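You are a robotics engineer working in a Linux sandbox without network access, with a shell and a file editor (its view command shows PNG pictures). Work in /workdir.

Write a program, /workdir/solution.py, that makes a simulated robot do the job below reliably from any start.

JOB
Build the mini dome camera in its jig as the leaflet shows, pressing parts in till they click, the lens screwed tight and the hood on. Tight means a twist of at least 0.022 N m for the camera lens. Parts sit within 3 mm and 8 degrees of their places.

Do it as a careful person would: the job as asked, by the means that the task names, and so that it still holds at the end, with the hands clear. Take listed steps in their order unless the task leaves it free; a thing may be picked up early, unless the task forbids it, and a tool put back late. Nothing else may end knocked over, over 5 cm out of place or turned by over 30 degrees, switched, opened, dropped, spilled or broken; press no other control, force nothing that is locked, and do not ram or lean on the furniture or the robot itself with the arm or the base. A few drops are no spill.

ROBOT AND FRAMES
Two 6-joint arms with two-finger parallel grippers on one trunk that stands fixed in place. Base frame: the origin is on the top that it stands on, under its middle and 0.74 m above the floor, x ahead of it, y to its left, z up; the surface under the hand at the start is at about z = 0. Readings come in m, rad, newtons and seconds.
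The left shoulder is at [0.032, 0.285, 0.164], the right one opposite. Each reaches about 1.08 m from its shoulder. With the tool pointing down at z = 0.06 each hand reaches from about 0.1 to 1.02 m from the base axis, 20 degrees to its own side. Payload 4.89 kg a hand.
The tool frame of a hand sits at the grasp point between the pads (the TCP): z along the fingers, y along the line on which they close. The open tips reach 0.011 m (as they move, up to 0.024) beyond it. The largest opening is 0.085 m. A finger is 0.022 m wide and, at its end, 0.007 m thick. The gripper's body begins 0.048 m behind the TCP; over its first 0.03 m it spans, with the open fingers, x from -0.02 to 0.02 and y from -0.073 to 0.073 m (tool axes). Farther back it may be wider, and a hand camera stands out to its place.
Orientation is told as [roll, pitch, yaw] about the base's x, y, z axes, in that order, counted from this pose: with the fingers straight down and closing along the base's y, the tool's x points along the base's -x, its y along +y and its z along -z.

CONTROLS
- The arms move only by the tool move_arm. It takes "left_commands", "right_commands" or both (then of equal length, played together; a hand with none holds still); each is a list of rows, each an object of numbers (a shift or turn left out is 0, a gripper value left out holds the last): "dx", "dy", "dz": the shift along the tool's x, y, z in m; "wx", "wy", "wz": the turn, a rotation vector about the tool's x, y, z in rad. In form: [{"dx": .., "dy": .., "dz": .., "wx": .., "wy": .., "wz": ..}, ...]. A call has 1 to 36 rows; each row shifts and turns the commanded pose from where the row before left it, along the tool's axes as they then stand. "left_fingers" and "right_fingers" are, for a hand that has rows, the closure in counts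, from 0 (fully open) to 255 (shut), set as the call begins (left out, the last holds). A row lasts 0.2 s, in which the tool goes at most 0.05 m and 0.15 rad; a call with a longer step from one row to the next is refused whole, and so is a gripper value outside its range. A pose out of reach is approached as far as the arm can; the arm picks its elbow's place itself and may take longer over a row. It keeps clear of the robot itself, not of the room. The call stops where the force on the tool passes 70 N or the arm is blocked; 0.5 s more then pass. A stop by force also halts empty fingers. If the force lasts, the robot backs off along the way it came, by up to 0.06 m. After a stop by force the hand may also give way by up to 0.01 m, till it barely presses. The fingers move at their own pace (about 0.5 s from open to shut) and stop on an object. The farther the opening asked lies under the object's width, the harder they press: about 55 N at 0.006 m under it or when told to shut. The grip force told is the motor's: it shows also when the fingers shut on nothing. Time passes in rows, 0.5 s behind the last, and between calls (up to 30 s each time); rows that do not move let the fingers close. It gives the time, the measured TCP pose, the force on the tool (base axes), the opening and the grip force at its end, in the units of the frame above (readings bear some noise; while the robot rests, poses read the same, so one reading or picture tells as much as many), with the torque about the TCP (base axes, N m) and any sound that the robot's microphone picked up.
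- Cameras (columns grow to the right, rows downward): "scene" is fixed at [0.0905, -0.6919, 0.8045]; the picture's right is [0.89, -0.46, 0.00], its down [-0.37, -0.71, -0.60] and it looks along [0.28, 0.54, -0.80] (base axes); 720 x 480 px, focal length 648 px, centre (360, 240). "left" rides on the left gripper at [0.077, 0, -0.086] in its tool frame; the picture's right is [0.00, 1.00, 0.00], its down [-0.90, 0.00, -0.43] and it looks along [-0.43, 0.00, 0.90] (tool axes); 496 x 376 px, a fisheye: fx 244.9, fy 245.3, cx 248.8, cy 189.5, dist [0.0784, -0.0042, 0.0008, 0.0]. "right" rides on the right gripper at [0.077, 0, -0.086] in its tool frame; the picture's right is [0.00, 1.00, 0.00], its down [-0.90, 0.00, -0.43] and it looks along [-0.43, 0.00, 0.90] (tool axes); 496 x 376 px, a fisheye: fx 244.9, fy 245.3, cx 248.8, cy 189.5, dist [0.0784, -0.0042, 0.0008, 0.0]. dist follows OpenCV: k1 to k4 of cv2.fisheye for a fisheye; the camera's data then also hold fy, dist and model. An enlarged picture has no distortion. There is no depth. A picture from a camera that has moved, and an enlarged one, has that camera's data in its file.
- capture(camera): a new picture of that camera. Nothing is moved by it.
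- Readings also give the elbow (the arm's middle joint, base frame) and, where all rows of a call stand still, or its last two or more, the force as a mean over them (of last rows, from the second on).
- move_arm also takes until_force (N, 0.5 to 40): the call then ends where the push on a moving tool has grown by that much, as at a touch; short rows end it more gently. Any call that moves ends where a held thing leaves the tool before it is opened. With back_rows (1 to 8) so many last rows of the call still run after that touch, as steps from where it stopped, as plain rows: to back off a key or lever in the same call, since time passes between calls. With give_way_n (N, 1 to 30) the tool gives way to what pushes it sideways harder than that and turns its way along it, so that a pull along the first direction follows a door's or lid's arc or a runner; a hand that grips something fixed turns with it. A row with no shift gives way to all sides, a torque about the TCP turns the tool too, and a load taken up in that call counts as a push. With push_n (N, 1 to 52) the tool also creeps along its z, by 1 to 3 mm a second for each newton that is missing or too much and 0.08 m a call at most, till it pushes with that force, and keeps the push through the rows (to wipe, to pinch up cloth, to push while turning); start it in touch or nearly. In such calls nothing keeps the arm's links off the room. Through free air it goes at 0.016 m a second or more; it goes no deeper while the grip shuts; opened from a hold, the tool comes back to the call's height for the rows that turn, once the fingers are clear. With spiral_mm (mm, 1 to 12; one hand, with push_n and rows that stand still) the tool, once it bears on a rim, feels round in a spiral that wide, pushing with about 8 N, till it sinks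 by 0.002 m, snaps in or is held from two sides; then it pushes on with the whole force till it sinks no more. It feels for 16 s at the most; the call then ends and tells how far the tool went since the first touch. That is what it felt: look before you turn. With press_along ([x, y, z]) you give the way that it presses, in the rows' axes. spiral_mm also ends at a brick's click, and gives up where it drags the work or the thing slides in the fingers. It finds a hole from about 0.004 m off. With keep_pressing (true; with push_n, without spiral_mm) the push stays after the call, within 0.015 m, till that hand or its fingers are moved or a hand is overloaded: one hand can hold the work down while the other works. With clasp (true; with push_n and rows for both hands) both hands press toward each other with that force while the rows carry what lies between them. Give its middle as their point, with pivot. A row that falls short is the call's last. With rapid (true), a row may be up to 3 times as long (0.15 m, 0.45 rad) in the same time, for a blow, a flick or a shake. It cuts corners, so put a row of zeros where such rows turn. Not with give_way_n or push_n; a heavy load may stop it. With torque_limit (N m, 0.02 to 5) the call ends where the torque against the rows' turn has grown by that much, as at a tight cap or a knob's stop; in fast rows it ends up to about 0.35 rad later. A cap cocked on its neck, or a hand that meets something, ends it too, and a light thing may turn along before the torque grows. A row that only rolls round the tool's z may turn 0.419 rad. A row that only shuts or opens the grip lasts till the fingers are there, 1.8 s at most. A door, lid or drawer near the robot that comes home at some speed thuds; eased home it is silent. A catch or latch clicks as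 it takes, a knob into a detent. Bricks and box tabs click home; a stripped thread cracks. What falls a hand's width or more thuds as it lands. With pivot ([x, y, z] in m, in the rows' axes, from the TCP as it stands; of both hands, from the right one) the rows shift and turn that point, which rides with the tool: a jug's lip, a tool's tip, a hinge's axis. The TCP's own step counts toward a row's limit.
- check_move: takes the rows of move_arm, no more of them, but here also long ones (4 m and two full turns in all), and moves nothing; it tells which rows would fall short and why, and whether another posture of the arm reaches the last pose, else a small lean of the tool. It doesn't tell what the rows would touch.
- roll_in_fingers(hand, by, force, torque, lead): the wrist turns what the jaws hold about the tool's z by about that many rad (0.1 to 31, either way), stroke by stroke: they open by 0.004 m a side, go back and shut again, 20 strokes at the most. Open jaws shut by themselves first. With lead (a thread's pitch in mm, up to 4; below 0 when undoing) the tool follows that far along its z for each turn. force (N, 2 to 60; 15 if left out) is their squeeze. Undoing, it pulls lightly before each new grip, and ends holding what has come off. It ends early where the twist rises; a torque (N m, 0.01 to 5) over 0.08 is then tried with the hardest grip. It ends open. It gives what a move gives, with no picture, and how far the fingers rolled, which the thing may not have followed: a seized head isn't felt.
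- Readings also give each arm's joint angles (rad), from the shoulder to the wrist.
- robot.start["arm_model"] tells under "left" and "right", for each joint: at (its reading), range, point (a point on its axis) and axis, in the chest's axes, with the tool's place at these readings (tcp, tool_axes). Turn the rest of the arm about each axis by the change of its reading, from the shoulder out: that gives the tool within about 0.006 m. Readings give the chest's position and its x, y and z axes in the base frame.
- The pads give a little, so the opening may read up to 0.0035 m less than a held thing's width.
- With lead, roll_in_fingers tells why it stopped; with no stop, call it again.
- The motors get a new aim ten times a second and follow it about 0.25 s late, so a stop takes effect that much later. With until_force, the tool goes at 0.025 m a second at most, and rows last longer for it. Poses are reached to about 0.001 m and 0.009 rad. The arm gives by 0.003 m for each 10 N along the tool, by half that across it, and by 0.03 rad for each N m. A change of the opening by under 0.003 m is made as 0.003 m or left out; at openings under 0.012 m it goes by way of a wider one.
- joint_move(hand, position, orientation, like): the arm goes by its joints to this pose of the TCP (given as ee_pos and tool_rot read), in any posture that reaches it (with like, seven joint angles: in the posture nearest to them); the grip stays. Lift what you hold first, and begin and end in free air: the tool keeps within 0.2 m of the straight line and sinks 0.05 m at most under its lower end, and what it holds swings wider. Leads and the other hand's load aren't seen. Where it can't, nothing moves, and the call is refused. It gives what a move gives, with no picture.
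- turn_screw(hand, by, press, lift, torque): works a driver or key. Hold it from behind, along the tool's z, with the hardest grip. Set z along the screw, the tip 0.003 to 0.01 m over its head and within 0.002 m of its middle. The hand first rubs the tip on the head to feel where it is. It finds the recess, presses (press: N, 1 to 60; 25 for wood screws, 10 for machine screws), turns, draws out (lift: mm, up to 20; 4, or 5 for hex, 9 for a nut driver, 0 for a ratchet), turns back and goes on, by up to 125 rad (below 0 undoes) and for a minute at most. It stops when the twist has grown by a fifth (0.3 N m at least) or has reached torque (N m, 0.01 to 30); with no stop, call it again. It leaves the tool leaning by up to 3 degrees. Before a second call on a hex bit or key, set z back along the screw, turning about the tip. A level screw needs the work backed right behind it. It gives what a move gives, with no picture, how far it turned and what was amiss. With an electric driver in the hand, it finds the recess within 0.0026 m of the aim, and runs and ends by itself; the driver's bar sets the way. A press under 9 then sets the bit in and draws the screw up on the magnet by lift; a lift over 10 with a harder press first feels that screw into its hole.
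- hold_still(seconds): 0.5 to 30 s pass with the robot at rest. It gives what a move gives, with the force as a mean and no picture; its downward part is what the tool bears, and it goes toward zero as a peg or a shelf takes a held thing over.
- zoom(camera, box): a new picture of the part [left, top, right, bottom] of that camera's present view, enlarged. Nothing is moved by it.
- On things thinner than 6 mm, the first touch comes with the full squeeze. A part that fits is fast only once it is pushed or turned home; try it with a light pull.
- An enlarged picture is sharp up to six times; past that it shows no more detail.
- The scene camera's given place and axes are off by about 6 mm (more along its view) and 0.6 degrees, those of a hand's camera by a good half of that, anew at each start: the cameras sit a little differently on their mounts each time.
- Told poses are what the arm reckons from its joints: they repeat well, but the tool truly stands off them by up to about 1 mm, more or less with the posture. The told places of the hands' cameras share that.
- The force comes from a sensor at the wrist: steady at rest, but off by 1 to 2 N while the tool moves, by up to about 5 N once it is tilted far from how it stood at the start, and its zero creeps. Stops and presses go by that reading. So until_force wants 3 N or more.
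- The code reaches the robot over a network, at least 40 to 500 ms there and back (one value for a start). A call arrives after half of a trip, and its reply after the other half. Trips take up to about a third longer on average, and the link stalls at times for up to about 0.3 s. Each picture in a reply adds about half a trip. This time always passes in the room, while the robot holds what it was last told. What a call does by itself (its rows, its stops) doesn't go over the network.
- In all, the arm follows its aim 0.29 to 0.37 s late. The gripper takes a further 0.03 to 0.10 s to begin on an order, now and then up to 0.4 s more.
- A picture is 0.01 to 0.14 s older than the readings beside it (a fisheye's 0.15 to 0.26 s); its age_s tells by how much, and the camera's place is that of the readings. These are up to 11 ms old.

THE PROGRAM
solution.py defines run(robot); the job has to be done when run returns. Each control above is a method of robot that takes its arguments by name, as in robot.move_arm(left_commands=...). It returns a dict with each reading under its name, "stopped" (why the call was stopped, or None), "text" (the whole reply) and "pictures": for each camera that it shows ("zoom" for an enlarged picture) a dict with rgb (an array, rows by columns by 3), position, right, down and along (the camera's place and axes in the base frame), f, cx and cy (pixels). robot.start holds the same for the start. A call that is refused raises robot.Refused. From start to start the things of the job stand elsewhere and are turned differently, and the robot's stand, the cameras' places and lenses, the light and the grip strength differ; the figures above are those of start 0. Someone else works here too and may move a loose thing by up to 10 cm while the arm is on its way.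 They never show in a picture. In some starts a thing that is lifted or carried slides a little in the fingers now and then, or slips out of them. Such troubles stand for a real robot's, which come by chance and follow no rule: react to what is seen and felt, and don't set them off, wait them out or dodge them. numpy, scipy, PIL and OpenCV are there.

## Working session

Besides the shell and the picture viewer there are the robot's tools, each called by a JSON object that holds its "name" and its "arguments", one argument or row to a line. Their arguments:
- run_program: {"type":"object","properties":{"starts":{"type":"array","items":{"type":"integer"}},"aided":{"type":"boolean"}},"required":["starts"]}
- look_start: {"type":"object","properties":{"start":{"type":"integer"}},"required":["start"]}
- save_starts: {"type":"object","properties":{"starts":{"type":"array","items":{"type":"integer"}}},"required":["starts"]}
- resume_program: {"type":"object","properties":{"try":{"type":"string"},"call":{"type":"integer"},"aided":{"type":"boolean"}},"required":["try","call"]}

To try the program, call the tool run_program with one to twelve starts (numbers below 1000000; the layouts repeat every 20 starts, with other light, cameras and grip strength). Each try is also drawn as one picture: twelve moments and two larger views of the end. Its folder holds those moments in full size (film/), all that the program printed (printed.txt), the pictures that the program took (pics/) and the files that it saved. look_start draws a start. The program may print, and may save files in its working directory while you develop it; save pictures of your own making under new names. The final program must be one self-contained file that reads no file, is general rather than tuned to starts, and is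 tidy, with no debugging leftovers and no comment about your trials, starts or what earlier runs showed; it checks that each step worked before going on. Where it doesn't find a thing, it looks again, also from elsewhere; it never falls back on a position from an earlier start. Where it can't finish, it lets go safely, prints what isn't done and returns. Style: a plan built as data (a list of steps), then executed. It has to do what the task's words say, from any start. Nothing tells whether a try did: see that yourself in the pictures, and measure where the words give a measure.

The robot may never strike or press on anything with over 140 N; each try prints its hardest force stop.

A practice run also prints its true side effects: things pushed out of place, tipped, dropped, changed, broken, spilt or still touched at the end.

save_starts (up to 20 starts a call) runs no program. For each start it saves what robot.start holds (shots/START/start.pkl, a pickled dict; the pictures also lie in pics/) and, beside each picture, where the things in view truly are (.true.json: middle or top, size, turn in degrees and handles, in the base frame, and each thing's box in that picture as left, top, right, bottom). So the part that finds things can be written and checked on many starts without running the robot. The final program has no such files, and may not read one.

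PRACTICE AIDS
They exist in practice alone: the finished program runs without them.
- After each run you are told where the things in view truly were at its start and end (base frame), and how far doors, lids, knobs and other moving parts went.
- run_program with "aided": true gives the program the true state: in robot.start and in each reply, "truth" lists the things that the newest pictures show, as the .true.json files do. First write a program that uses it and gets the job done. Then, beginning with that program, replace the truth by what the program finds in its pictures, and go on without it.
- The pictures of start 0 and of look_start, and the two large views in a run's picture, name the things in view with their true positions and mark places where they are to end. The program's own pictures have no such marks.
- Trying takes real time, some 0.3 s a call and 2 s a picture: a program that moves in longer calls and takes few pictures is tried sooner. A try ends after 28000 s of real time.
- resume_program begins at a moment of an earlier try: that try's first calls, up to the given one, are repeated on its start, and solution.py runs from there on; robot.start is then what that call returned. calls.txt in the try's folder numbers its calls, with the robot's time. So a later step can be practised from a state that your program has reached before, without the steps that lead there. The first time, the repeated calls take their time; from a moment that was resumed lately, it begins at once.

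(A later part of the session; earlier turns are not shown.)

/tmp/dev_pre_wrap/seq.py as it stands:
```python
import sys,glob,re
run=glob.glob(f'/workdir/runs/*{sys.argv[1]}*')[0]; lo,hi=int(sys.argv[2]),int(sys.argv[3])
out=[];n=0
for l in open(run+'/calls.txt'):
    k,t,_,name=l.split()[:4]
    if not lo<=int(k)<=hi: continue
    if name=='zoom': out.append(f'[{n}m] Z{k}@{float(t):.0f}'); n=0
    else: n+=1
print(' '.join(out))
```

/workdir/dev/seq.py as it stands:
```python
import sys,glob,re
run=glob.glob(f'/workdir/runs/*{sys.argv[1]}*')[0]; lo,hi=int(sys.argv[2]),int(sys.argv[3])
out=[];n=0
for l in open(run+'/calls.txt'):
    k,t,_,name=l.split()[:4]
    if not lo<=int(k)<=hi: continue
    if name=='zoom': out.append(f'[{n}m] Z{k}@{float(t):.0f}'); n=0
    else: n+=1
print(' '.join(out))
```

{"name": "run_program", "arguments": {
  "starts": [700,701,702,703,704,706]
}}

```text
start 700: the program ran to its end; ended at 1481 s after 748 calls; force stops 0; side effects: none; picture: runs/047_start700/film.png
truly, at the start (base frame, m): sealing ring middle [0.37, 0.165, 0.018], turned -90.0 degrees; infrared lamp ring middle [0.35, -0.3, 0.021], turned -90.0 degrees; dome liner middle [0.207, -0.402, 0.022], turned -11.0 degrees; round circuit board middle [0.37, 0.03, 0.025], turned -70.0 degrees; power module middle [0.286, 0.027, 0.011], turned -129.0 degrees; speaker middle [0.446, 0.152, 0.015], turned -68.0 degrees; microphone middle [0.232, 0.214, 0.012], turned 84.0 degrees; pan ring middle [0.276, -0.233, 0.024], turned 28.0 degrees; camera eyeball middle [0.331, -0.401, 0.022], turned -95.0 degrees; image sensor middle [0.407, -0.239, 0.017], turned 89.0 degrees; camera lens middle [0.439, -0.205, 0.016], turned 151.0 degrees; mini dome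 hood middle [0.39, -0.12, 0.047], turned -90.0 degrees; dome leaflet middle [0.574, -0.107, 0.133], turned -89.0 degrees; dome kit board middle [0.305, -0.12, 0.011], turned -90.0 degrees; mini dome base middle [0.252, -0.12, 0.024], turned -90.0 degrees
truly, at the end (base frame, m): sealing ring middle [0.245, -0.12, 0.02], turned -121.0 degrees; infrared lamp ring middle [0.245, -0.119, 0.072], turned -152.0 degrees; dome liner middle [0.245, -0.12, 0.054], turned 19.0 degrees; round circuit board middle [0.246, -0.12, 0.029], turned -93.0 degrees; power module middle [0.244, -0.154, 0.032], turned 88.0 degrees; speaker middle [0.247, -0.087, 0.03], turned -119.0 degrees; microphone middle [0.27, -0.098, 0.031], turned -169.0 degrees; pan ring middle [0.246, -0.12, 0.05], turned 88.0 degrees; camera eyeball middle [0.246, -0.12, 0.055], turned 88.0 degrees; image sensor middle [0.246, -0.12, 0.072], turned 88.0 degrees; camera lens middle [0.246, -0.12, 0.082], turned 152.0 degrees; mini dome hood middle [0.246, -0.12, 0.06], turned -97.0 degrees
The sealing ring is in.
The circuit board is in.
The microphone is in.
The speaker is in.
The power module is in.
The pan ring is in.
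The eyeball is in.
The image sensor is in.
The lamp ring is in.
The lens is tight, at a twist of 0.037 N m.
The lens is in.
The liner is in.
The hood is in.

start 701: the program ran to its end; ended at 1573 s after 803 calls; force stops 0; side effects: none; picture: runs/047_start701/film.png
truly, at the start (base frame, m): sealing ring middle [0.37, 0.265, 0.018], turned -90.0 degrees; infrared lamp ring middle [0.35, -0.2, 0.021], turned -90.0 degrees; dome liner middle [0.426, -0.344, 0.022], turned 57.0 degrees; round circuit board middle [0.407, 0.095, 0.021], turned 7.0 degrees; power module middle [0.463, 0.239, 0.009], turned 3.0 degrees; speaker middle [0.295, -0.176, 0.015], turned 162.0 degrees; microphone middle [0.295, 0.177, 0.012], turned -137.0 degrees; pan ring middle [0.434, -0.255, 0.024], turned 179.0 degrees; camera eyeball middle [0.264, -0.287, 0.022], turned 36.0 degrees; image sensor middle [0.377, -0.142, 0.017], turned 90.0 degrees; camera lens middle [0.438, -0.099, 0.016], turned 81.0 degrees; mini dome hood middle [0.39, -0.02, 0.047], turned -90.0 degrees; dome leaflet middle [0.57, -0.02, 0.133], turned -90.0 degrees; dome kit board middle [0.305, -0.02, 0.011], turned -90.0 degrees; mini dome base middle [0.252, -0.02, 0.024], turned -90.0 degrees
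truly, at the end (base frame, m): sealing ring middle [0.246, -0.02, 0.02], turned -96.0 degrees; infrared lamp ring middle [0.245, -0.02, 0.072], turned -31.0 degrees; dome liner middle [0.245, -0.02, 0.054], turned 95.0 degrees; round circuit board middle [0.246, -0.02, 0.029], turned -90.0 degrees; power module middle [0.246, -0.054, 0.032], turned 90.0 degrees; speaker middle [0.245, 0.013, 0.03], turned 157.0 degrees; microphone middle [0.269, 0.003, 0.031], turned -165.0 degrees; pan ring middle [0.246, -0.02, 0.05], turned 87.0 degrees; camera eyeball middle [0.246, -0.02, 0.055], turned 86.0 degrees; image sensor middle [0.246, -0.02, 0.072], turned 87.0 degrees; camera lens middle [0.246, -0.02, 0.082], turned 76.0 degrees; mini dome hood middle [0.246, -0.02, 0.06], turned -96.0 degrees
The sealing ring is in.
The circuit board is in.
The microphone is in.
The speaker is in.
The power module is in.
The pan ring is in.
The eyeball is in.
Setback: the image sensor doesn't go into its seat.
The image sensor is in.
The lamp ring is in.
The lens is tight, at a twist of 0.044 N m.
The lens is in.
The liner is in.
The hood is in.

start 702: the program ran to its end; ended at 1571 s after 753 calls; force stops 0; side effects: none; picture: runs/047_start702/film.png
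truly, at the start (base frame, m): sealing ring middle [0.42, 0.212, 0.027], turned -90.0 degrees; infrared lamp ring middle [0.4, -0.25, 0.021], turned -90.0 degrees; dome liner middle [0.322, -0.388, 0.022], turned 75.0 degrees; round circuit board middle [0.409, 0.129, 0.023], turned -169.0 degrees; power module middle [0.387, 0.304, 0.003], turned -11.0 degrees; speaker middle [0.52, 0.218, 0.007], turned 123.0 degrees; microphone middle [0.296, 0.191, 0.012], turned -29.0 degrees; pan ring middle [0.444, -0.417, 0.024], turned -172.0 degrees; camera eyeball middle [0.334, -0.253, 0.022], turned -153.0 degrees; image sensor middle [0.482, -0.144, 0.017], turned 178.0 degrees; camera lens middle [0.438, -0.16, 0.016], turned 62.0 degrees; mini dome hood middle [0.44, -0.07, 0.047], turned -90.0 degrees; dome leaflet middle [0.62, -0.073, 0.133], turned -90.0 degrees; dome kit board middle [0.355, -0.07, 0.011], turned -90.0 degrees; mini dome base middle [0.302, -0.07, 0.024], turned -90.0 degrees; teal t-shirt middle [0.371, 0.614, 0.046], its own corners (two of the hem, then the upper outer ends) [[0.414, 0.712, 0.002], [0.395, 0.68, 0.001], [0.331, 0.71, 0.031], [0.346, 0.71, 0.004]], the middle of its top edge [0.35, 0.555, 0.079], 12% lying open
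truly, at the end (base frame, m): sealing ring middle [0.295, -0.07, 0.02], turned -143.0 degrees; infrared lamp ring middle [0.297, -0.069, 0.072], turned -93.0 degrees; dome liner middle [0.295, -0.069, 0.054], turned 114.0 degrees; round circuit board middle [0.296, -0.07, 0.029], turned -92.0 degrees; power module middle [0.295, -0.103, 0.032], turned -93.0 degrees; speaker middle [0.297, -0.037, 0.03], turned 115.0 degrees; microphone middle [0.32, -0.047, 0.031], turned 163.0 degrees; pan ring middle [0.296, -0.07, 0.05], turned -92.0 degrees; camera eyeball middle [0.296, -0.07, 0.055], turned -93.0 degrees; image sensor middle [0.296, -0.07, 0.072], turned 177.0 degrees; camera lens middle [0.296, -0.07, 0.082], turned 53.0 degrees; mini dome hood middle [0.296, -0.07, 0.06], turned -98.0 degrees
The sealing ring is in.
The circuit board is in.
The microphone is in.
The speaker is in.
The power module is in.
Setback: the pan ring slipped out of the fingers.
The pan ring is in.
The eyeball is in.
The image sensor is in.
The lamp ring is in.
The lens is tight, at a twist of 0.041 N m.
The lens is in.
The liner is in.
The hood is in.

start 703: the program ran to its end; ended at 1524 s after 767 calls; force stops 0; side effects: none; picture: runs/047_start703/film.png
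truly, at the start (base frame, m): sealing ring middle [0.37, 0.163, 0.028], turned -90.0 degrees; infrared lamp ring middle [0.35, -0.3, 0.021], turned -90.0 degrees; dome liner middle [0.293, -0.424, 0.022], turned 116.0 degrees; round circuit board middle [0.388, 0.081, 0.023], turned -157.0 degrees; power module middle [0.253, -0.023, 0.011], turned 106.0 degrees; speaker middle [0.25, 0.105, 0.015], turned -121.0 degrees; microphone middle [0.262, 0.011, 0.012], turned 73.0 degrees; pan ring middle [0.275, -0.246, 0.024], turned -116.0 degrees; camera eyeball middle [0.402, -0.417, 0.022], turned -31.0 degrees; image sensor middle [0.444, -0.197, 0.017], turned -67.0 degrees; camera lens middle [0.402, -0.249, 0.016], turned 37.0 degrees; mini dome hood middle [0.39, -0.12, 0.047], turned -90.0 degrees; dome leaflet middle [0.57, -0.12, 0.133], turned -90.0 degrees
truly, at the end (base frame, m): sealing ring middle [0.245, -0.119, 0.02], turned -120.0 degrees; infrared lamp ring middle [0.245, -0.119, 0.072], turned -95.0 degrees; dome liner middle [0.244, -0.119, 0.054], turned 157.0 degrees; round circuit board middle [0.245, -0.119, 0.029], turned -92.0 degrees; power module middle [0.244, -0.153, 0.032], turned 88.0 degrees; speaker middle [0.246, -0.086, 0.03], turned -176.0 degrees; microphone middle [0.269, -0.097, 0.031], turned 165.0 degrees; pan ring middle [0.245, -0.119, 0.05], turned -94.0 degrees; camera eyeball middle [0.245, -0.119, 0.055], turned 86.0 degrees; image sensor middle [0.245, -0.119, 0.072], turned -94.0 degrees; camera lens middle [0.245, -0.119, 0.082], turned 95.0 degrees; mini dome hood middle [0.245, -0.119, 0.06], turned -97.0 degrees
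The sealing ring is in.
The circuit board is in.
The microphone is in.
The speaker is in.
The power module is in.
The pan ring is in.
The eyeball is in.
The image sensor is in.
The lamp ring is in.
The lens is tight, at a twist of 0.039 N m.
The lens is in.
The liner is in.
The hood is in.

start 704: the program ran to its end; ended at 1420 s after 746 calls; force stops 0; side effects: none; picture: runs/047_start704/film.png
truly, at the start (base frame, m): sealing ring middle [0.42, 0.215, 0.018], turned -90.0 degrees; infrared lamp ring middle [0.4, -0.25, 0.021], turned -90.0 degrees; dome liner middle [0.322, -0.386, 0.022], turned -51.0 degrees; round circuit board middle [0.42, 0.08, 0.025], turned -70.0 degrees; power module middle [0.349, 0.004, 0.011], turned -32.0 degrees; speaker middle [0.32, 0.216, 0.015], turned -158.0 degrees; microphone middle [0.275, 0.057, 0.012], turned -20.0 degrees; pan ring middle [0.312, -0.164, 0.024], turned 97.0 degrees; camera eyeball middle [0.329, -0.253, 0.022], turned -179.0 degrees; image sensor middle [0.448, -0.263, 0.017], turned -139.0 degrees; camera lens middle [0.431, -0.17, 0.016], turned -48.0 degrees; mini dome hood middle [0.455, -0.042, 0.047], turned 82.0 degrees; dome leaflet middle [0.625, -0.089, 0.133], turned -90.0 degrees; dome kit board middle [0.355, -0.07, 0.011], turned -90.0 degrees; mini dome base middle [0.302, -0.07, 0.024], turned -90.0 degrees
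truly, at the end (base frame, m): sealing ring middle [0.295, -0.069, 0.02], turned -82.0 degrees; infrared lamp ring middle [0.296, -0.069, 0.072], turned -122.0 degrees; dome liner middle [0.295, -0.07, 0.054], turned -13.0 degrees; round circuit board middle [0.295, -0.069, 0.029], turned -92.0 degrees; power module middle [0.294, -0.103, 0.032], turned 88.0 degrees; speaker middle [0.296, -0.036, 0.03], turned -167.0 degrees; microphone middle [0.319, -0.047, 0.031], turned 164.0 degrees; pan ring middle [0.295, -0.069, 0.05], turned 88.0 degrees; camera eyeball middle [0.295, -0.069, 0.055], turned -92.0 degrees; image sensor middle [0.296, -0.069, 0.072], turned 178.0 degrees; camera lens middle [0.296, -0.069, 0.082], turned -69.0 degrees; mini dome hood middle [0.295, -0.069, 0.06], turned 77.0 degrees
Setback: the fingers didn't get round the sealing ring.
The sealing ring is in.
The circuit board is in.
The microphone is in.
The speaker is in.
The power module is in.
The pan ring is in.
The eyeball is in.
The image sensor is in.
The lamp ring is in.
The lens is tight, at a twist of 0.041 N m.
The lens is in.
The liner is in.
The hood is in.

start 706: the program ran to its end; ended at 1896 s after 810 calls; force stops 0; side effects: none; picture: runs/047_start706/film.png
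truly, at the start (base frame, m): sealing ring middle [0.42, 0.112, 0.028], turned -90.0 degrees; infrared lamp ring middle [0.4, -0.35, 0.021], turned -90.0 degrees; dome liner middle [0.412, -0.507, 0.022], turned -91.0 degrees; round circuit board middle [0.401, 0.039, 0.025], turned -49.0 degrees; power module middle [0.278, 0.131, 0.011], turned 32.0 degrees; speaker middle [0.273, 0.051, 0.015], turned 64.0 degrees; microphone middle [0.384, 0.202, 0.004], turned 103.0 degrees; pan ring middle [0.305, -0.295, 0.024], turned -75.0 degrees; camera eyeball middle [0.346, -0.406, 0.022], turned -78.0 degrees; image sensor middle [0.456, -0.245, 0.017], turned -172.0 degrees; camera lens middle [0.491, -0.307, 0.016], turned -136.0 degrees; mini dome hood middle [0.456, -0.118, 0.047], turned 93.0 degrees; dome leaflet middle [0.62, -0.17, 0.133], turned -90.0 degrees; dome kit board middle [0.355, -0.17, 0.011], turned -90.0 degrees; mini dome base middle [0.302, -0.17, 0.024], turned -90.0 degrees
truly, at the end (base frame, m): sealing ring middle [0.296, -0.17, 0.02], turned -121.0 degrees; infrared lamp ring middle [0.296, -0.169, 0.072], turned -35.0 degrees; dome liner middle [0.296, -0.169, 0.054], turned -51.0 degrees; round circuit board middle [0.296, -0.169, 0.029], turned -92.0 degrees; power module middle [0.294, -0.203, 0.032], turned 88.0 degrees; speaker middle [0.297, -0.136, 0.03], turned 60.0 degrees; microphone middle [0.32, -0.147, 0.031], turned 41.0 degrees; pan ring middle [0.296, -0.169, 0.05], turned -95.0 degrees; camera eyeball middle [0.296, -0.169, 0.055], turned 85.0 degrees; image sensor middle [0.296, -0.169, 0.072], turned 175.0 degrees; camera lens middle [0.296, -0.169, 0.082], turned -147.0 degrees; mini dome hood middle [0.296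, -0.169, 0.06], turned 87.0 degrees
The sealing ring is in.
The circuit board is in.
The microphone is in.
The speaker is in.
The power module is in.
The pan ring is in.
The eyeball is in.
The image sensor is in.
The lamp ring is in.
The lens is tight, at a twist of 0.033 N m.
The lens is in.
Setback: the liner doesn't lie in its seat.
The liner is in.
The hood is in.
```

```bash
cd /workdir; python3 dev/seq.py 047_start701 270 400; python3 dev/seq.py 047_start706 690 810
```

```text
[3m] Z273@618 [0m] Z274@618 [31m] Z306@675 [1m] Z308@679 [1m] Z310@684 [9m] Z320@706 [0m] Z321@707 [6m] Z328@732 [0m] Z329@733 [8m] Z338@764 [0m] Z339@764 [13m] Z353@794 [1m] Z355@798 [1m] Z357@802 [7m] Z365@819 [0m] Z366@819 [16m] Z383@862 [1m] Z385@866 [1m] Z387@873 [6m] Z394@890 [0m] Z395@890
[12m] Z702@1622 [1m] Z704@1627 [1m] Z706@1634 [9m] Z716@1661 [0m] Z717@1662 [16m] Z734@1712 [1m] Z736@1716 [1m] Z738@1720 [1m] Z740@1724 [1m] Z742@1732 [9m] Z752@1758 [0m] Z753@1759 [13m] Z767@1789 [1m] Z769@1793 [2m] Z772@1805 [1m] Z774@1809 [2m] Z777@1822 [7m] Z785@1841 [0m] Z786@1842
```

```bash
cd /workdir; cmp solution.py dev/solution_044.txt && echo same; wc -l solution.py
```

```text
same
1921 solution.py
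```

{"name": "run_program", "arguments": {
  "starts": [707,709,712,716,718,719]
}}

```text
start 707: the program ran to its end; ended at 1714 s after 738 calls; force stops 0; side effects: none; picture: runs/048_start707/film.png
truly, at the start (base frame, m): sealing ring middle [0.37, 0.262, 0.028], turned -90.0 degrees; infrared lamp ring middle [0.35, -0.2, 0.021], turned -90.0 degrees; dome liner middle [0.397, -0.274, 0.022], turned -52.0 degrees; round circuit board middle [0.362, 0.19, 0.023], turned -91.0 degrees; power module middle [0.216, 0.173, 0.011], turned -168.0 degrees; speaker middle [0.232, 0.13, 0.015], turned -161.0 degrees; microphone middle [0.25, 0.254, 0.012], turned -144.0 degrees; pan ring middle [0.255, -0.145, 0.024], turned -75.0 degrees; camera eyeball middle [0.276, -0.305, 0.022], turned -38.0 degrees; image sensor middle [0.354, -0.159, 0.017], turned -129.0 degrees; camera lens middle [0.394, -0.156, 0.016], turned -45.0 degrees; mini dome hood middle [0.398, -0.049, 0.047], turned 81.0 degrees; dome leaflet middle [0.576, -0.025, 0.133], turned -91.0 degrees; teal t-shirt middle [0.321, 0.664, 0.046], its own corners (two of the hem, then the upper outer ends) [[0.364, 0.762, 0.002], [0.345, 0.73, 0.001], [0.281, 0.76, 0.031], [0.296, 0.76, 0.004]], the middle of its top edge [0.3, 0.605, 0.079], 12% lying open; dome kit board middle [0.305, -0.02, 0.011], turned -90.0 degrees; mini dome base middle [0.252, -0.02, 0.024], turned -90.0 degrees
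truly, at the end (base frame, m): sealing ring middle [0.245, -0.019, 0.02], turned -121.0 degrees; infrared lamp ring middle [0.245, -0.019, 0.072], turned -34.0 degrees; dome liner middle [0.245, -0.02, 0.054], turned -15.0 degrees; round circuit board middle [0.245, -0.019, 0.029], turned -92.0 degrees; power module middle [0.244, -0.053, 0.032], turned 88.0 degrees; speaker middle [0.246, 0.014, 0.03], turned -167.0 degrees; microphone middle [0.269, 0.003, 0.031], turned 166.0 degrees; pan ring middle [0.245, -0.019, 0.05], turned -93.0 degrees; camera eyeball middle [0.245, -0.019, 0.055], turned 86.0 degrees; image sensor middle [0.245, -0.019, 0.072], turned 176.0 degrees; camera lens middle [0.245, -0.019, 0.082], turned -34.0 degrees; mini dome hood middle [0.245, -0.019, 0.06], turned 73.0 degrees
The sealing ring is in.
The circuit board is in.
The microphone is in.
The speaker is in.
The power module is in.
The pan ring is in.
The eyeball is in.
The image sensor is in.
The lamp ring is in.
The lens is tight, at a twist of 0.046 N m.
The lens is in.
The liner is in.
The hood is in.

start 709: the program ran to its end; ended at 1721 s after 789 calls; force stops 0; side effects: none; picture: runs/048_start709/film.png
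truly, at the start (base frame, m): sealing ring middle [0.42, 0.265, 0.018], turned -90.0 degrees; infrared lamp ring middle [0.4, -0.2, 0.021], turned -90.0 degrees; dome liner middle [0.469, -0.267, 0.022], turned -173.0 degrees; round circuit board middle [0.42, 0.13, 0.025], turned -70.0 degrees; power module middle [0.493, 0.229, 0.011], turned 137.0 degrees; speaker middle [0.303, 0.323, 0.015], turned 125.0 degrees; microphone middle [0.323, 0.116, 0.012], turned -177.0 degrees; pan ring middle [0.345, -0.131, 0.024], turned -80.0 degrees; camera eyeball middle [0.451, -0.352, 0.022], turned 97.0 degrees; image sensor middle [0.4, -0.13, 0.017], turned -78.0 degrees; camera lens middle [0.441, -0.123, 0.016], turned -166.0 degrees; mini dome hood middle [0.44, -0.02, 0.047], turned -90.0 degrees; dome leaflet middle [0.623, -0.086, 0.133], turned -89.0 degrees; teal t-shirt middle [0.371, 0.664, 0.046], its own corners (two of the hem, then the upper outer ends) [[0.414, 0.762, 0.002], [0.395, 0.73, 0.001], [0.331, 0.76, 0.031], [0.346, 0.76, 0.004]], the middle of its top edge [0.35, 0.605, 0.079], 12% lying open; dome kit board middle [0.355, -0.02, 0.011], turned -90.0 degrees; mini dome base middle [0.302, -0.02, 0.024], turned -90.0 degrees
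truly, at the end (base frame, m): sealing ring middle [0.295, -0.019, 0.02], turned -98.0 degrees; infrared lamp ring middle [0.295, -0.019, 0.072], turned 177.0 degrees; dome liner middle [0.295, -0.019, 0.054], turned -134.0 degrees; round circuit board middle [0.295, -0.019, 0.029], turned -92.0 degrees; power module middle [0.294, -0.053, 0.032], turned 88.0 degrees; speaker middle [0.296, 0.014, 0.03], turned 118.0 degrees; microphone middle [0.319, 0.003, 0.031], turned 159.0 degrees; camera eyeball middle [0.295, -0.019, 0.055], turned -93.0 degrees; image sensor middle [0.295, -0.019, 0.072], turned -93.0 degrees; camera lens middle [0.295, -0.019, 0.082], turned -175.0 degrees; mini dome hood middle [0.295, -0.019, 0.06], turned -96.0 degrees
The sealing ring is in.
The circuit board is in.
The microphone is in.
The speaker is in.
The power module is in.
The pan ring is in.
The eyeball is in.
The image sensor is in.
The lamp ring is in.
The lens is tight, at a twist of 0.043 N m.
The lens is in.
The liner is in.
The hood is in.

start 712: the program ran to its end; ended at 1540 s after 750 calls; force stops 0; side effects: none; picture: runs/048_start712/film.png
truly, at the start (base frame, m): sealing ring middle [0.37, 0.115, 0.018], turned -90.0 degrees; infrared lamp ring middle [0.35, -0.35, 0.021], turned -90.0 degrees; dome liner middle [0.325, -0.48, 0.022], turned -81.0 degrees; round circuit board middle [0.37, -0.02, 0.025], turned -70.0 degrees; power module middle [0.252, -0.322, 0.011], turned 98.0 degrees; speaker middle [0.242, -0.002, 0.015], turned -135.0 degrees; microphone middle [0.278, -0.24, 0.012], turned -150.0 degrees; pan ring middle [0.242, -0.491, 0.024], turned -16.0 degrees; camera eyeball middle [0.399, -0.556, 0.015],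 turned 139.0 degrees; image sensor middle [0.425, -0.372, 0.017], turned 64.0 degrees; camera lens middle [0.432, -0.305, 0.016], turned -63.0 degrees; mini dome hood middle [0.39, -0.17, 0.047], turned -90.0 degrees; dome leaflet middle [0.575, -0.122, 0.133], turned -89.0 degrees
truly, at the end (base frame, m): sealing ring middle [0.245, -0.17, 0.02], turned -98.0 degrees; infrared lamp ring middle [0.244, -0.169, 0.072], turned -32.0 degrees; dome liner middle [0.244, -0.169, 0.054], turned -132.0 degrees; round circuit board middle [0.245, -0.169, 0.029], turned -90.0 degrees; power module middle [0.244, -0.203, 0.032], turned -91.0 degrees; speaker middle [0.245, -0.136, 0.03], turned -160.0 degrees; microphone middle [0.268, -0.146, 0.031], turned -165.0 degrees; pan ring middle [0.245, -0.169, 0.05], turned -92.0 degrees; camera eyeball middle [0.245, -0.169, 0.055], turned 88.0 degrees; image sensor middle [0.245, -0.169, 0.072], turned 88.0 degrees; camera lens middle [0.245, -0.169, 0.082], turned -95.0 degrees; mini dome hood middle [0.245, -0.169, 0.06], turned -95.0 degrees
The sealing ring is in.
The circuit board is in.
The microphone is in.
The speaker is in.
The power module is in.
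Setback: the fingers didn't get round the pan ring.
The pan ring is in.
The eyeball is in.
The image sensor is in.
The lamp ring is in.
The lens is tight, at a twist of 0.043 N m.
The lens is in.
The liner is in.
The hood is in.

start 716: the program ran to its end; ended at 1550 s after 795 calls; force stops 0; side effects: none; picture: runs/048_start716/film.png
truly, at the start (base frame, m): sealing ring middle [0.42, 0.312, 0.028], turned -91.0 degrees; infrared lamp ring middle [0.4, -0.15, 0.021], turned -90.0 degrees; dome liner middle [0.305, -0.095, 0.022], turned -42.0 degrees; round circuit board middle [0.429, 0.233, 0.023], turned 50.0 degrees; power module middle [0.373, 0.397, 0.008], turned 90.0 degrees; speaker middle [0.311, 0.352, 0.015], turned -70.0 degrees; microphone middle [0.309, 0.296, 0.012], turned 159.0 degrees; pan ring middle [0.36, -0.336, 0.022], turned 175.0 degrees; camera eyeball middle [0.526, -0.261, 0.015], turned -68.0 degrees; image sensor middle [0.476, -0.065, 0.017], turned 101.0 degrees; camera lens middle [0.483, -0.097, 0.016], turned -179.0 degrees; mini dome hood middle [0.44, 0.03, 0.047], turned -90.0 degrees; dome leaflet middle [0.62, 0.03, 0.133], turned -90.0 degrees; dome kit board middle [0.355, 0.03, 0.011], turned -90.0 degrees; teal t-shirt middle [0.371, 0.714, 0.046], its own corners (two of the hem, then the upper outer ends) [[0.414, 0.812, 0.002], [0.395, 0.78, 0.001], [0.331, 0.81, 0.031], [0.346, 0.81, 0.004]], the middle of its top edge [0.35, 0.655, 0.079], 12% lying open; mini dome base middle [0.302, 0.03, 0.024], turned -90.0 degrees
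truly, at the end (base frame, m): sealing ring middle [0.295, 0.031, 0.02], turned -99.0 degrees; infrared lamp ring middle [0.295, 0.031, 0.072], turned -35.0 degrees; dome liner middle [0.295, 0.031, 0.054], turned -1.0 degrees; round circuit board middle [0.295, 0.031, 0.029], turned -92.0 degrees; power module middle [0.294, -0.003, 0.032], turned -92.0 degrees; speaker middle [0.296, 0.064, 0.03], turned -74.0 degrees; microphone middle [0.319, 0.053, 0.031], turned 73.0 degrees; pan ring middle [0.295, 0.031, 0.05], turned -95.0 degrees; camera eyeball middle [0.295, 0.031, 0.055], turned -95.0 degrees; image sensor middle [0.295, 0.031, 0.072], turned 175.0 degrees; camera lens middle [0.295, 0.031, 0.082], turned 149.0 degrees; mini dome hood middle [0.295, 0.031, 0.06], turned -98.0 degrees
The sealing ring is in.
The circuit board is in.
The microphone is in.
The speaker is in.
The power module is in.
The pan ring is in.
The eyeball is in.
The image sensor is in.
The lamp ring is in.
The lens is tight, at a twist of 0.045 N m.
The lens is in.
The liner is in.
The hood is in.

start 718: the program ran to its end; ended at 1194 s after 527 calls; force stops 0; side effects: none; picture: runs/048_start718/film.png
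truly, at the start (base frame, m): sealing ring middle [0.37, 0.165, 0.018], turned -90.0 degrees; infrared lamp ring middle [0.35, -0.3, 0.021], turned -90.0 degrees; dome liner middle [0.326, -0.411, 0.022], turned -47.0 degrees; round circuit board middle [0.341, 0.08, 0.021], turned 143.0 degrees; power module middle [0.218, 0.053, 0.011], turned -76.0 degrees; speaker middle [0.249, 0.025, 0.015], turned 28.0 degrees; microphone middle [0.287, 0.194, 0.012], turned 108.0 degrees; pan ring middle [0.211, -0.404, 0.024], turned 112.0 degrees; camera eyeball middle [0.291, -0.267, 0.022], turned 141.0 degrees; image sensor middle [0.451, -0.205, 0.017], turned 175.0 degrees; camera lens middle [0.333, -0.052, 0.016], turned 110.0 degrees; mini dome hood middle [0.396, -0.128, 0.047], turned 88.0 degrees; dome leaflet middle [0.577, -0.088, 0.133], turned -90.0 degrees; dome kit board middle [0.305, -0.12, 0.011], turned -90.0 degrees; mini dome base middle [0.252, -0.12, 0.024], turned -90.0 degrees
truly, at the end (base frame, m): sealing ring middle [0.246, -0.12, 0.02], turned -117.0 degrees; infrared lamp ring middle [0.245, -0.12, 0.072], turned -29.0 degrees; dome liner middle [0.245, -0.12, 0.054], turned -1.0 degrees; round circuit board middle [0.246, -0.12, 0.029], turned -90.0 degrees; power module middle [0.246, -0.154, 0.032], turned 90.0 degrees; speaker middle [0.245, -0.087, 0.03], turned -43.0 degrees; microphone middle [0.269, -0.097, 0.031], turned -162.0 degrees; pan ring middle [0.246, -0.12, 0.05], turned 91.0 degrees; camera eyeball middle [0.246, -0.12, 0.055], turned -89.0 degrees; image sensor middle [0.246, -0.12, 0.072], turned -180.0 degrees; camera lens middle [0.246, -0.12, 0.084], turned 89.0 degrees; mini dome hood middle [0.246, -0.12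, 0.06], turned 78.0 degrees
The sealing ring is in.
The circuit board is in.
The microphone is in.
The speaker is in.
The power module is in.
The pan ring is in.
The eyeball is in.
The image sensor is in.
The lamp ring is in.
The lens is tight, at a twist of 0.038 N m.
The lens is in.
The liner is in.
Setback: the hood slipped out of the fingers.
The hood is in.

start 719: the program ran to its end; ended at 1598 s after 791 calls; force stops 0; side effects: none; picture: runs/048_start719/film.png
truly, at the start (base frame, m): sealing ring middle [0.42, 0.215, 0.018], turned -90.0 degrees; infrared lamp ring middle [0.4, -0.25, 0.021], turned -90.0 degrees; dome liner middle [0.437, -0.351, 0.022], turned 37.0 degrees; round circuit board middle [0.42, 0.08, 0.025], turned -70.0 degrees; power module middle [0.495, 0.193, 0.011], turned 149.0 degrees; speaker middle [0.352, 0.285, 0.015], turned -55.0 degrees; microphone middle [0.328, 0.218, 0.012], turned -104.0 degrees; pan ring middle [0.227, -0.337, 0.024], turned 13.0 degrees; camera eyeball middle [0.342, -0.36, 0.022], turned -138.0 degrees; image sensor middle [0.474, -0.267, 0.017], turned 60.0 degrees; camera lens middle [0.439, -0.191, 0.016], turned -172.0 degrees; mini dome hood middle [0.44, -0.07, 0.047], turned -90.0 degrees; dome leaflet middle [0.62, -0.07, 0.133], turned -90.0 degrees; dome kit board middle [0.355, -0.07, 0.011], turned -90.0 degrees; mini dome base middle [0.302, -0.07, 0.024], turned -90.0 degrees
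truly, at the end (base frame, m): sealing ring middle [0.294, -0.07, 0.02], turned -116.0 degrees; infrared lamp ring middle [0.295, -0.069, 0.072], turned -62.0 degrees; dome liner middle [0.294, -0.07, 0.054], turned 77.0 degrees; round circuit board middle [0.295, -0.07, 0.029], turned -91.0 degrees; power module middle [0.295, -0.104, 0.032], turned 89.0 degrees; speaker middle [0.295, -0.037, 0.03], turned -56.0 degrees; microphone middle [0.318, -0.047, 0.031], turned 166.0 degrees; pan ring middle [0.295, -0.07, 0.05], turned 87.0 degrees; camera eyeball middle [0.295, -0.07, 0.055], turned -92.0 degrees; image sensor middle [0.295, -0.07, 0.072], turned 88.0 degrees; camera lens middle [0.295, -0.07, 0.082], turned -173.0 degrees; mini dome hood middle [0.295, -0.07, 0.06], turned -94.0 degrees
The sealing ring is in.
The circuit board is in.
The microphone is in.
The speaker is in.
Setback: the power module slipped out of the fingers.
The power module is in.
Setback: the fingers didn't get round the pan ring.
The pan ring is in.
The eyeball is in.
The image sensor is in.
The lamp ring is in.
The lens is tight, at a twist of 0.041 N m.
The lens is in.
The liner is in.
The hood is in.
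```

```bash
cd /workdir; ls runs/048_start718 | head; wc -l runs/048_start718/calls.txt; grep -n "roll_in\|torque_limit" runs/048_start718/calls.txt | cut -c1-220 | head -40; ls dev
```

```text
calls.txt
film
film.png
pics
printed.txt
solution.py
527 runs/048_start718/calls.txt
a_geometry.py
b_kit.py
bench100.pkl
bench103.pkl
bench106.pkl
bench108.pkl
bench110.pkl
bench111.pkl
bench112.pkl
bench116.pkl
bench117.pkl
bench118.pkl
build.py
c_view.py
ck.py
ckb.py
d_arms.py
data.py
e.py
e_bench.py
ed.py
exp.py
exp_lens.py
exp_lib.py
f_grips.py
fin.py
fit9.pkl
fit_all.py
fit_base.py
fitdims.py
g_job.py
gr.py
h_assembly.py
lensturn.py
lg.py
lib0.py
meas.py
meas2.py
mounts006.pkl
mounts008.pkl
names.py
ov.py
poses008.pkl
pv.py
r.py
resume.txt
seq.py
solution_035.txt
solution_042.txt
solution_044.txt
tail_collect.py
tail_dev.py
tail_drop.py
tail_probe.py
tail_reach.py
tail_seat.py
tail_short.py
test_att.py
test_cal.py
test_cal2.py
test_plan.py
test_seat.py
test_survey.py
test_yaw.py
tools.py
tz.py
tz2.py
tz3.py
```

```bash
cd /workdir; grep -n "^def \|^class \|^    def " solution.py
```

```text
21:def turn(vector):
25:def pose(position=(0, 0, 0), rotation=np.eye(3)):
31:def spin(angle, axis=Z):
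35:def inverse(a):
39:def apply(a, points):
43:def unit(v):
47:def turn_between(a, b):
52:def distance(a, b):
56:def angle_between(u, v):
60:def shortest_turn(u, v):
68:def nudged(a, step):
73:def shifted(a, offset):
79:def circle(radius, z, at=(0, 0), count=48):
84:def rectangle(length, width, z, at=(0, 0)):
89:def loft(loops, paint, place=np.eye(4)):
95:def lathe(profile, paint, at=(0, 0), count=48, place=np.eye(4)):
99:def block(length, width, low, high, paint, at=(0, 0), place=np.eye(4)):
104:def rod(radius, low, high, paint, at=(0, 0), count=24, place=np.eye(4)):
108:def tube(outer, inner, low, high, paint, at=(0, 0), count=48):
112:def frame(outer, inner, low, high, paint, at=(0, 0)):
117:class Shape:
120:    def __init__(self, *solids):
146:    def scatter(self, count):
154:    def cloud(self, spacing=1.5 * MM):
158:    def faces_toward(self, place, eye):
163:def in_sight(points, eye, bodies):
188:def outline(shape, place, eye, spacing):
204:def can(radius, height, paint):
209:def tab_and_gland():
214:def draw_base():
221:def draw_circuit_board():
236:def draw_power_module():
241:def draw_pan_ring():
251:def draw_eyeball():
259:def draw_lamp():
265:def draw_lens():
270:def draw_hood():
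277:def draw_stands():
287:class Pinch:
296:class Part:
299:    def __init__(self, name, shape, paint, symmetry, seat, pinches=(), either_way_up=False):
305:    def spins(self, steps=24):
309:    def sits_in(self, seat, place):
315:    def ways_to_rest(self):
382:def board_colour(pictures):
389:def sample(image, pixels):
395:def cut_out(maps, corner, size):
405:def camera_pose(picture):
410:class View:
413:    def __init__(self, picture, mount, bodies=(), board_colour=None):
424:    def eye(self):
427:    def relative_to(self, origin):
434:    def project(self, points, camera=None):
438:    def on_level(self, pixels, z):
444:    def covers(self, pixels, margin=3):
447:    def sees(self, point, margin=0):
450:    def pixel_size(self, point):
454:    def colour_maps(self):
462:    def colour_map(self, colour):
466:    def clues(self, shrink):
480:    def patches(self, colour, z, size):
495:    def spill(self, shape, place, colour):
502:    def faces_of(self, shape, place, count, others=()):
512:    def evidence(self, shape, place, offsets, others=()):
531:    def edges_of(self, shape, place, count, others=(), margin=3):
541:    def nearest_edges(self, pixels, normals, reach):
558:def adjust(shape, views, arrange, spreads, reaches, others=(), start=None, count=110):
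596:def refine(shape, place, views, spreads, slack, others=()):
600:    def arrange(values):
615:def best(fits):
619:def lattice(span, step, heights=(0.0,)):
624:def match(shape, guesses, offsets, views, spreads, others=(), tries=3):
649:def tool_down(position, yaw=0.0):
653:def tip_length(opening):
659:def hand_boxes(opening):
672:def hand_points(opening):
683:class Arm:
686:    def __init__(self, robot, readings, side):
703:    def reading(self, name):
707:    def tool(self):
712:    def opening(self):
716:    def gripping(self):
720:    def load(self):
724:    def twist(self):
728:    def fingers(self):
733:    def forward(self, joints):
742:    def outward(self, tool):
747:    def solve(self, goal, margin=0.12):
764:    def way(self, goals, stride=0.035):
781:    def call(self, control, **arguments):
789:    def play(self, rows, opening=None, **options):
798:    def follow(self, way, **options):
806:    def move(self, *goals, stride=0.035, **options):
809:    def feel_to(self, goal, force=6):
813:    def settle(self, goal):
825:    def set_opening(self, opening):
828:    def grip_lightly(self, width):
835:    def bear(self, force, roll=0.0):
839:    def feel_round(self):
843:    def twists_at_rest(self, count):
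846:    def look(self, point, radius):
869:def resting_turns(part, attitudes):
878:def leaning_turns(rotation, leans=(0.22, 0.44)):
882:class Bench:
885:    def __init__(self):
893:    def ground(self, points):
903:    def behind_leaflet(self, points, beside=5 * MM):
911:    def middle(self, part):
914:    def seat(self, part):
917:    def loose_kin(self, part):
920:    def lose(self, part):
924:    def bodies(self, without=()):
927:    def points(self, without=()):
932:    def free_spot(self, part):
939:    def resting(self, part, rotation, point):
948:    def level_off(self, part, place):
958:    def neighbours(self, part):
965:    def lying_on(self, part):
976:    def taken(self, point, part):
988:    def times_refuted(self, point):
991:    def clues_to(self, part, views, thorough=True):
1007:    def fit(self, part, views, point, thorough, believed=None):
1033:    def spot(self, parts, views, thorough):
1042:    def find_base(self, views):
1047:    def find_fixtures(self, views):
1061:def fit_mount(views, base):
1072:    def arrange(values):
1075:    def misses(values):
1098:class Grip:
1105:    def width(self):
1109:    def openings(self):
1115:class Stance:
1122:    def tool(self):
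1126:def hand_gap(tool, opening, points):
1139:def squeeze_cost(gap):
1143:def strain(arm, tool):
1154:def cheapest(options, finish, patience=np.inf):
1171:def grips_on(part):
1190:class Site:
1193:    def __init__(self, bench, part, place, any_yaw=False):
1205:    def crowding(self, tool, openings):
1216:    def tilt_costs(self, grip):
1221:    def stance(self, arm, grip):
1230:    def stances(self, arm, count):
1240:def direct(start, end, arms):
1242:    def finish(option):
1253:def meeting(site, giver, taker):
1257:    def finish(turned):
1286:def handed_over(start, end, arms):
1290:    def finish(option):
1300:def route(bench, part, end, arms, any_yaw=False):
1305:def route_aside(bench, part, arms):
1330:class Setback(Exception):
1334:def backed(tool, by):
1338:class Scout:
1341:    def __init__(self, robot):
1347:    def check_grip(self, arm):
1355:    def travel(self, arm, goal, opening=None):
1373:    def park(self, arm):
1378:    def lead(self, arm):
1382:    def survey(self):
1394:    def set_up(self):
1415:    def calibrate(self, arm, base):
1428:    def viewpoints(self, arm, point, back, along):
1445:    def views_of(self, point, radius, arm=None, back=CLOSE_LOOK, along=np.zeros(3)):
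1454:    def identify(self, part, point):
1475:    def search(self, part):
1494:    def locate(self, part):
1507:class Hands(Scout):
1510:    def close_on(self, stance, part):
1530:    def withdraw(self, arm, opening):
1535:    def take(self, stance, part):
1550:    def check_hold(self, arm):
1566:    def hand_over(self, give, receive):
1581:    def set_down(self, arm, tool):
1588:    def free_hands(self):
1600:    def pick_up(self, part, stances):
1607:    def set_aside(self, part):
1615:    def make_room(self, part):
1622:    def fetch(self, part, end):
1645:class Step:
1659:class Gauge:
1662:    def __init__(self, idle):
1665:    def twists(self, count):
1669:    def resists(self):
1673:    def tight(self):
1677:    def note(self, reading):
1683:class Builder(Hands):
1686:    def __init__(self, robot):
1692:    def clicked(self):
1695:    def check_base(self, arm):
1709:    def press(self, arm, most, lowest, till_click=True):
1719:    def insert(self, step):
1732:    def set_in(self, step):
1772:    def inspect(self, step):
1787:    def over_axis(self, arm, point, opening, yaws):
1792:    def click(self, step):
1804:    def thumb(self, step):
1820:    def stroke(self, arm, gauge, push):
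1830:    def screw(self, step):
1858:    def square_up(self, _):
1871:    def carry_out(self, step):
1880:    def clear_away(self):
1903:def persist(action, robot):
1914:def run(robot):
```

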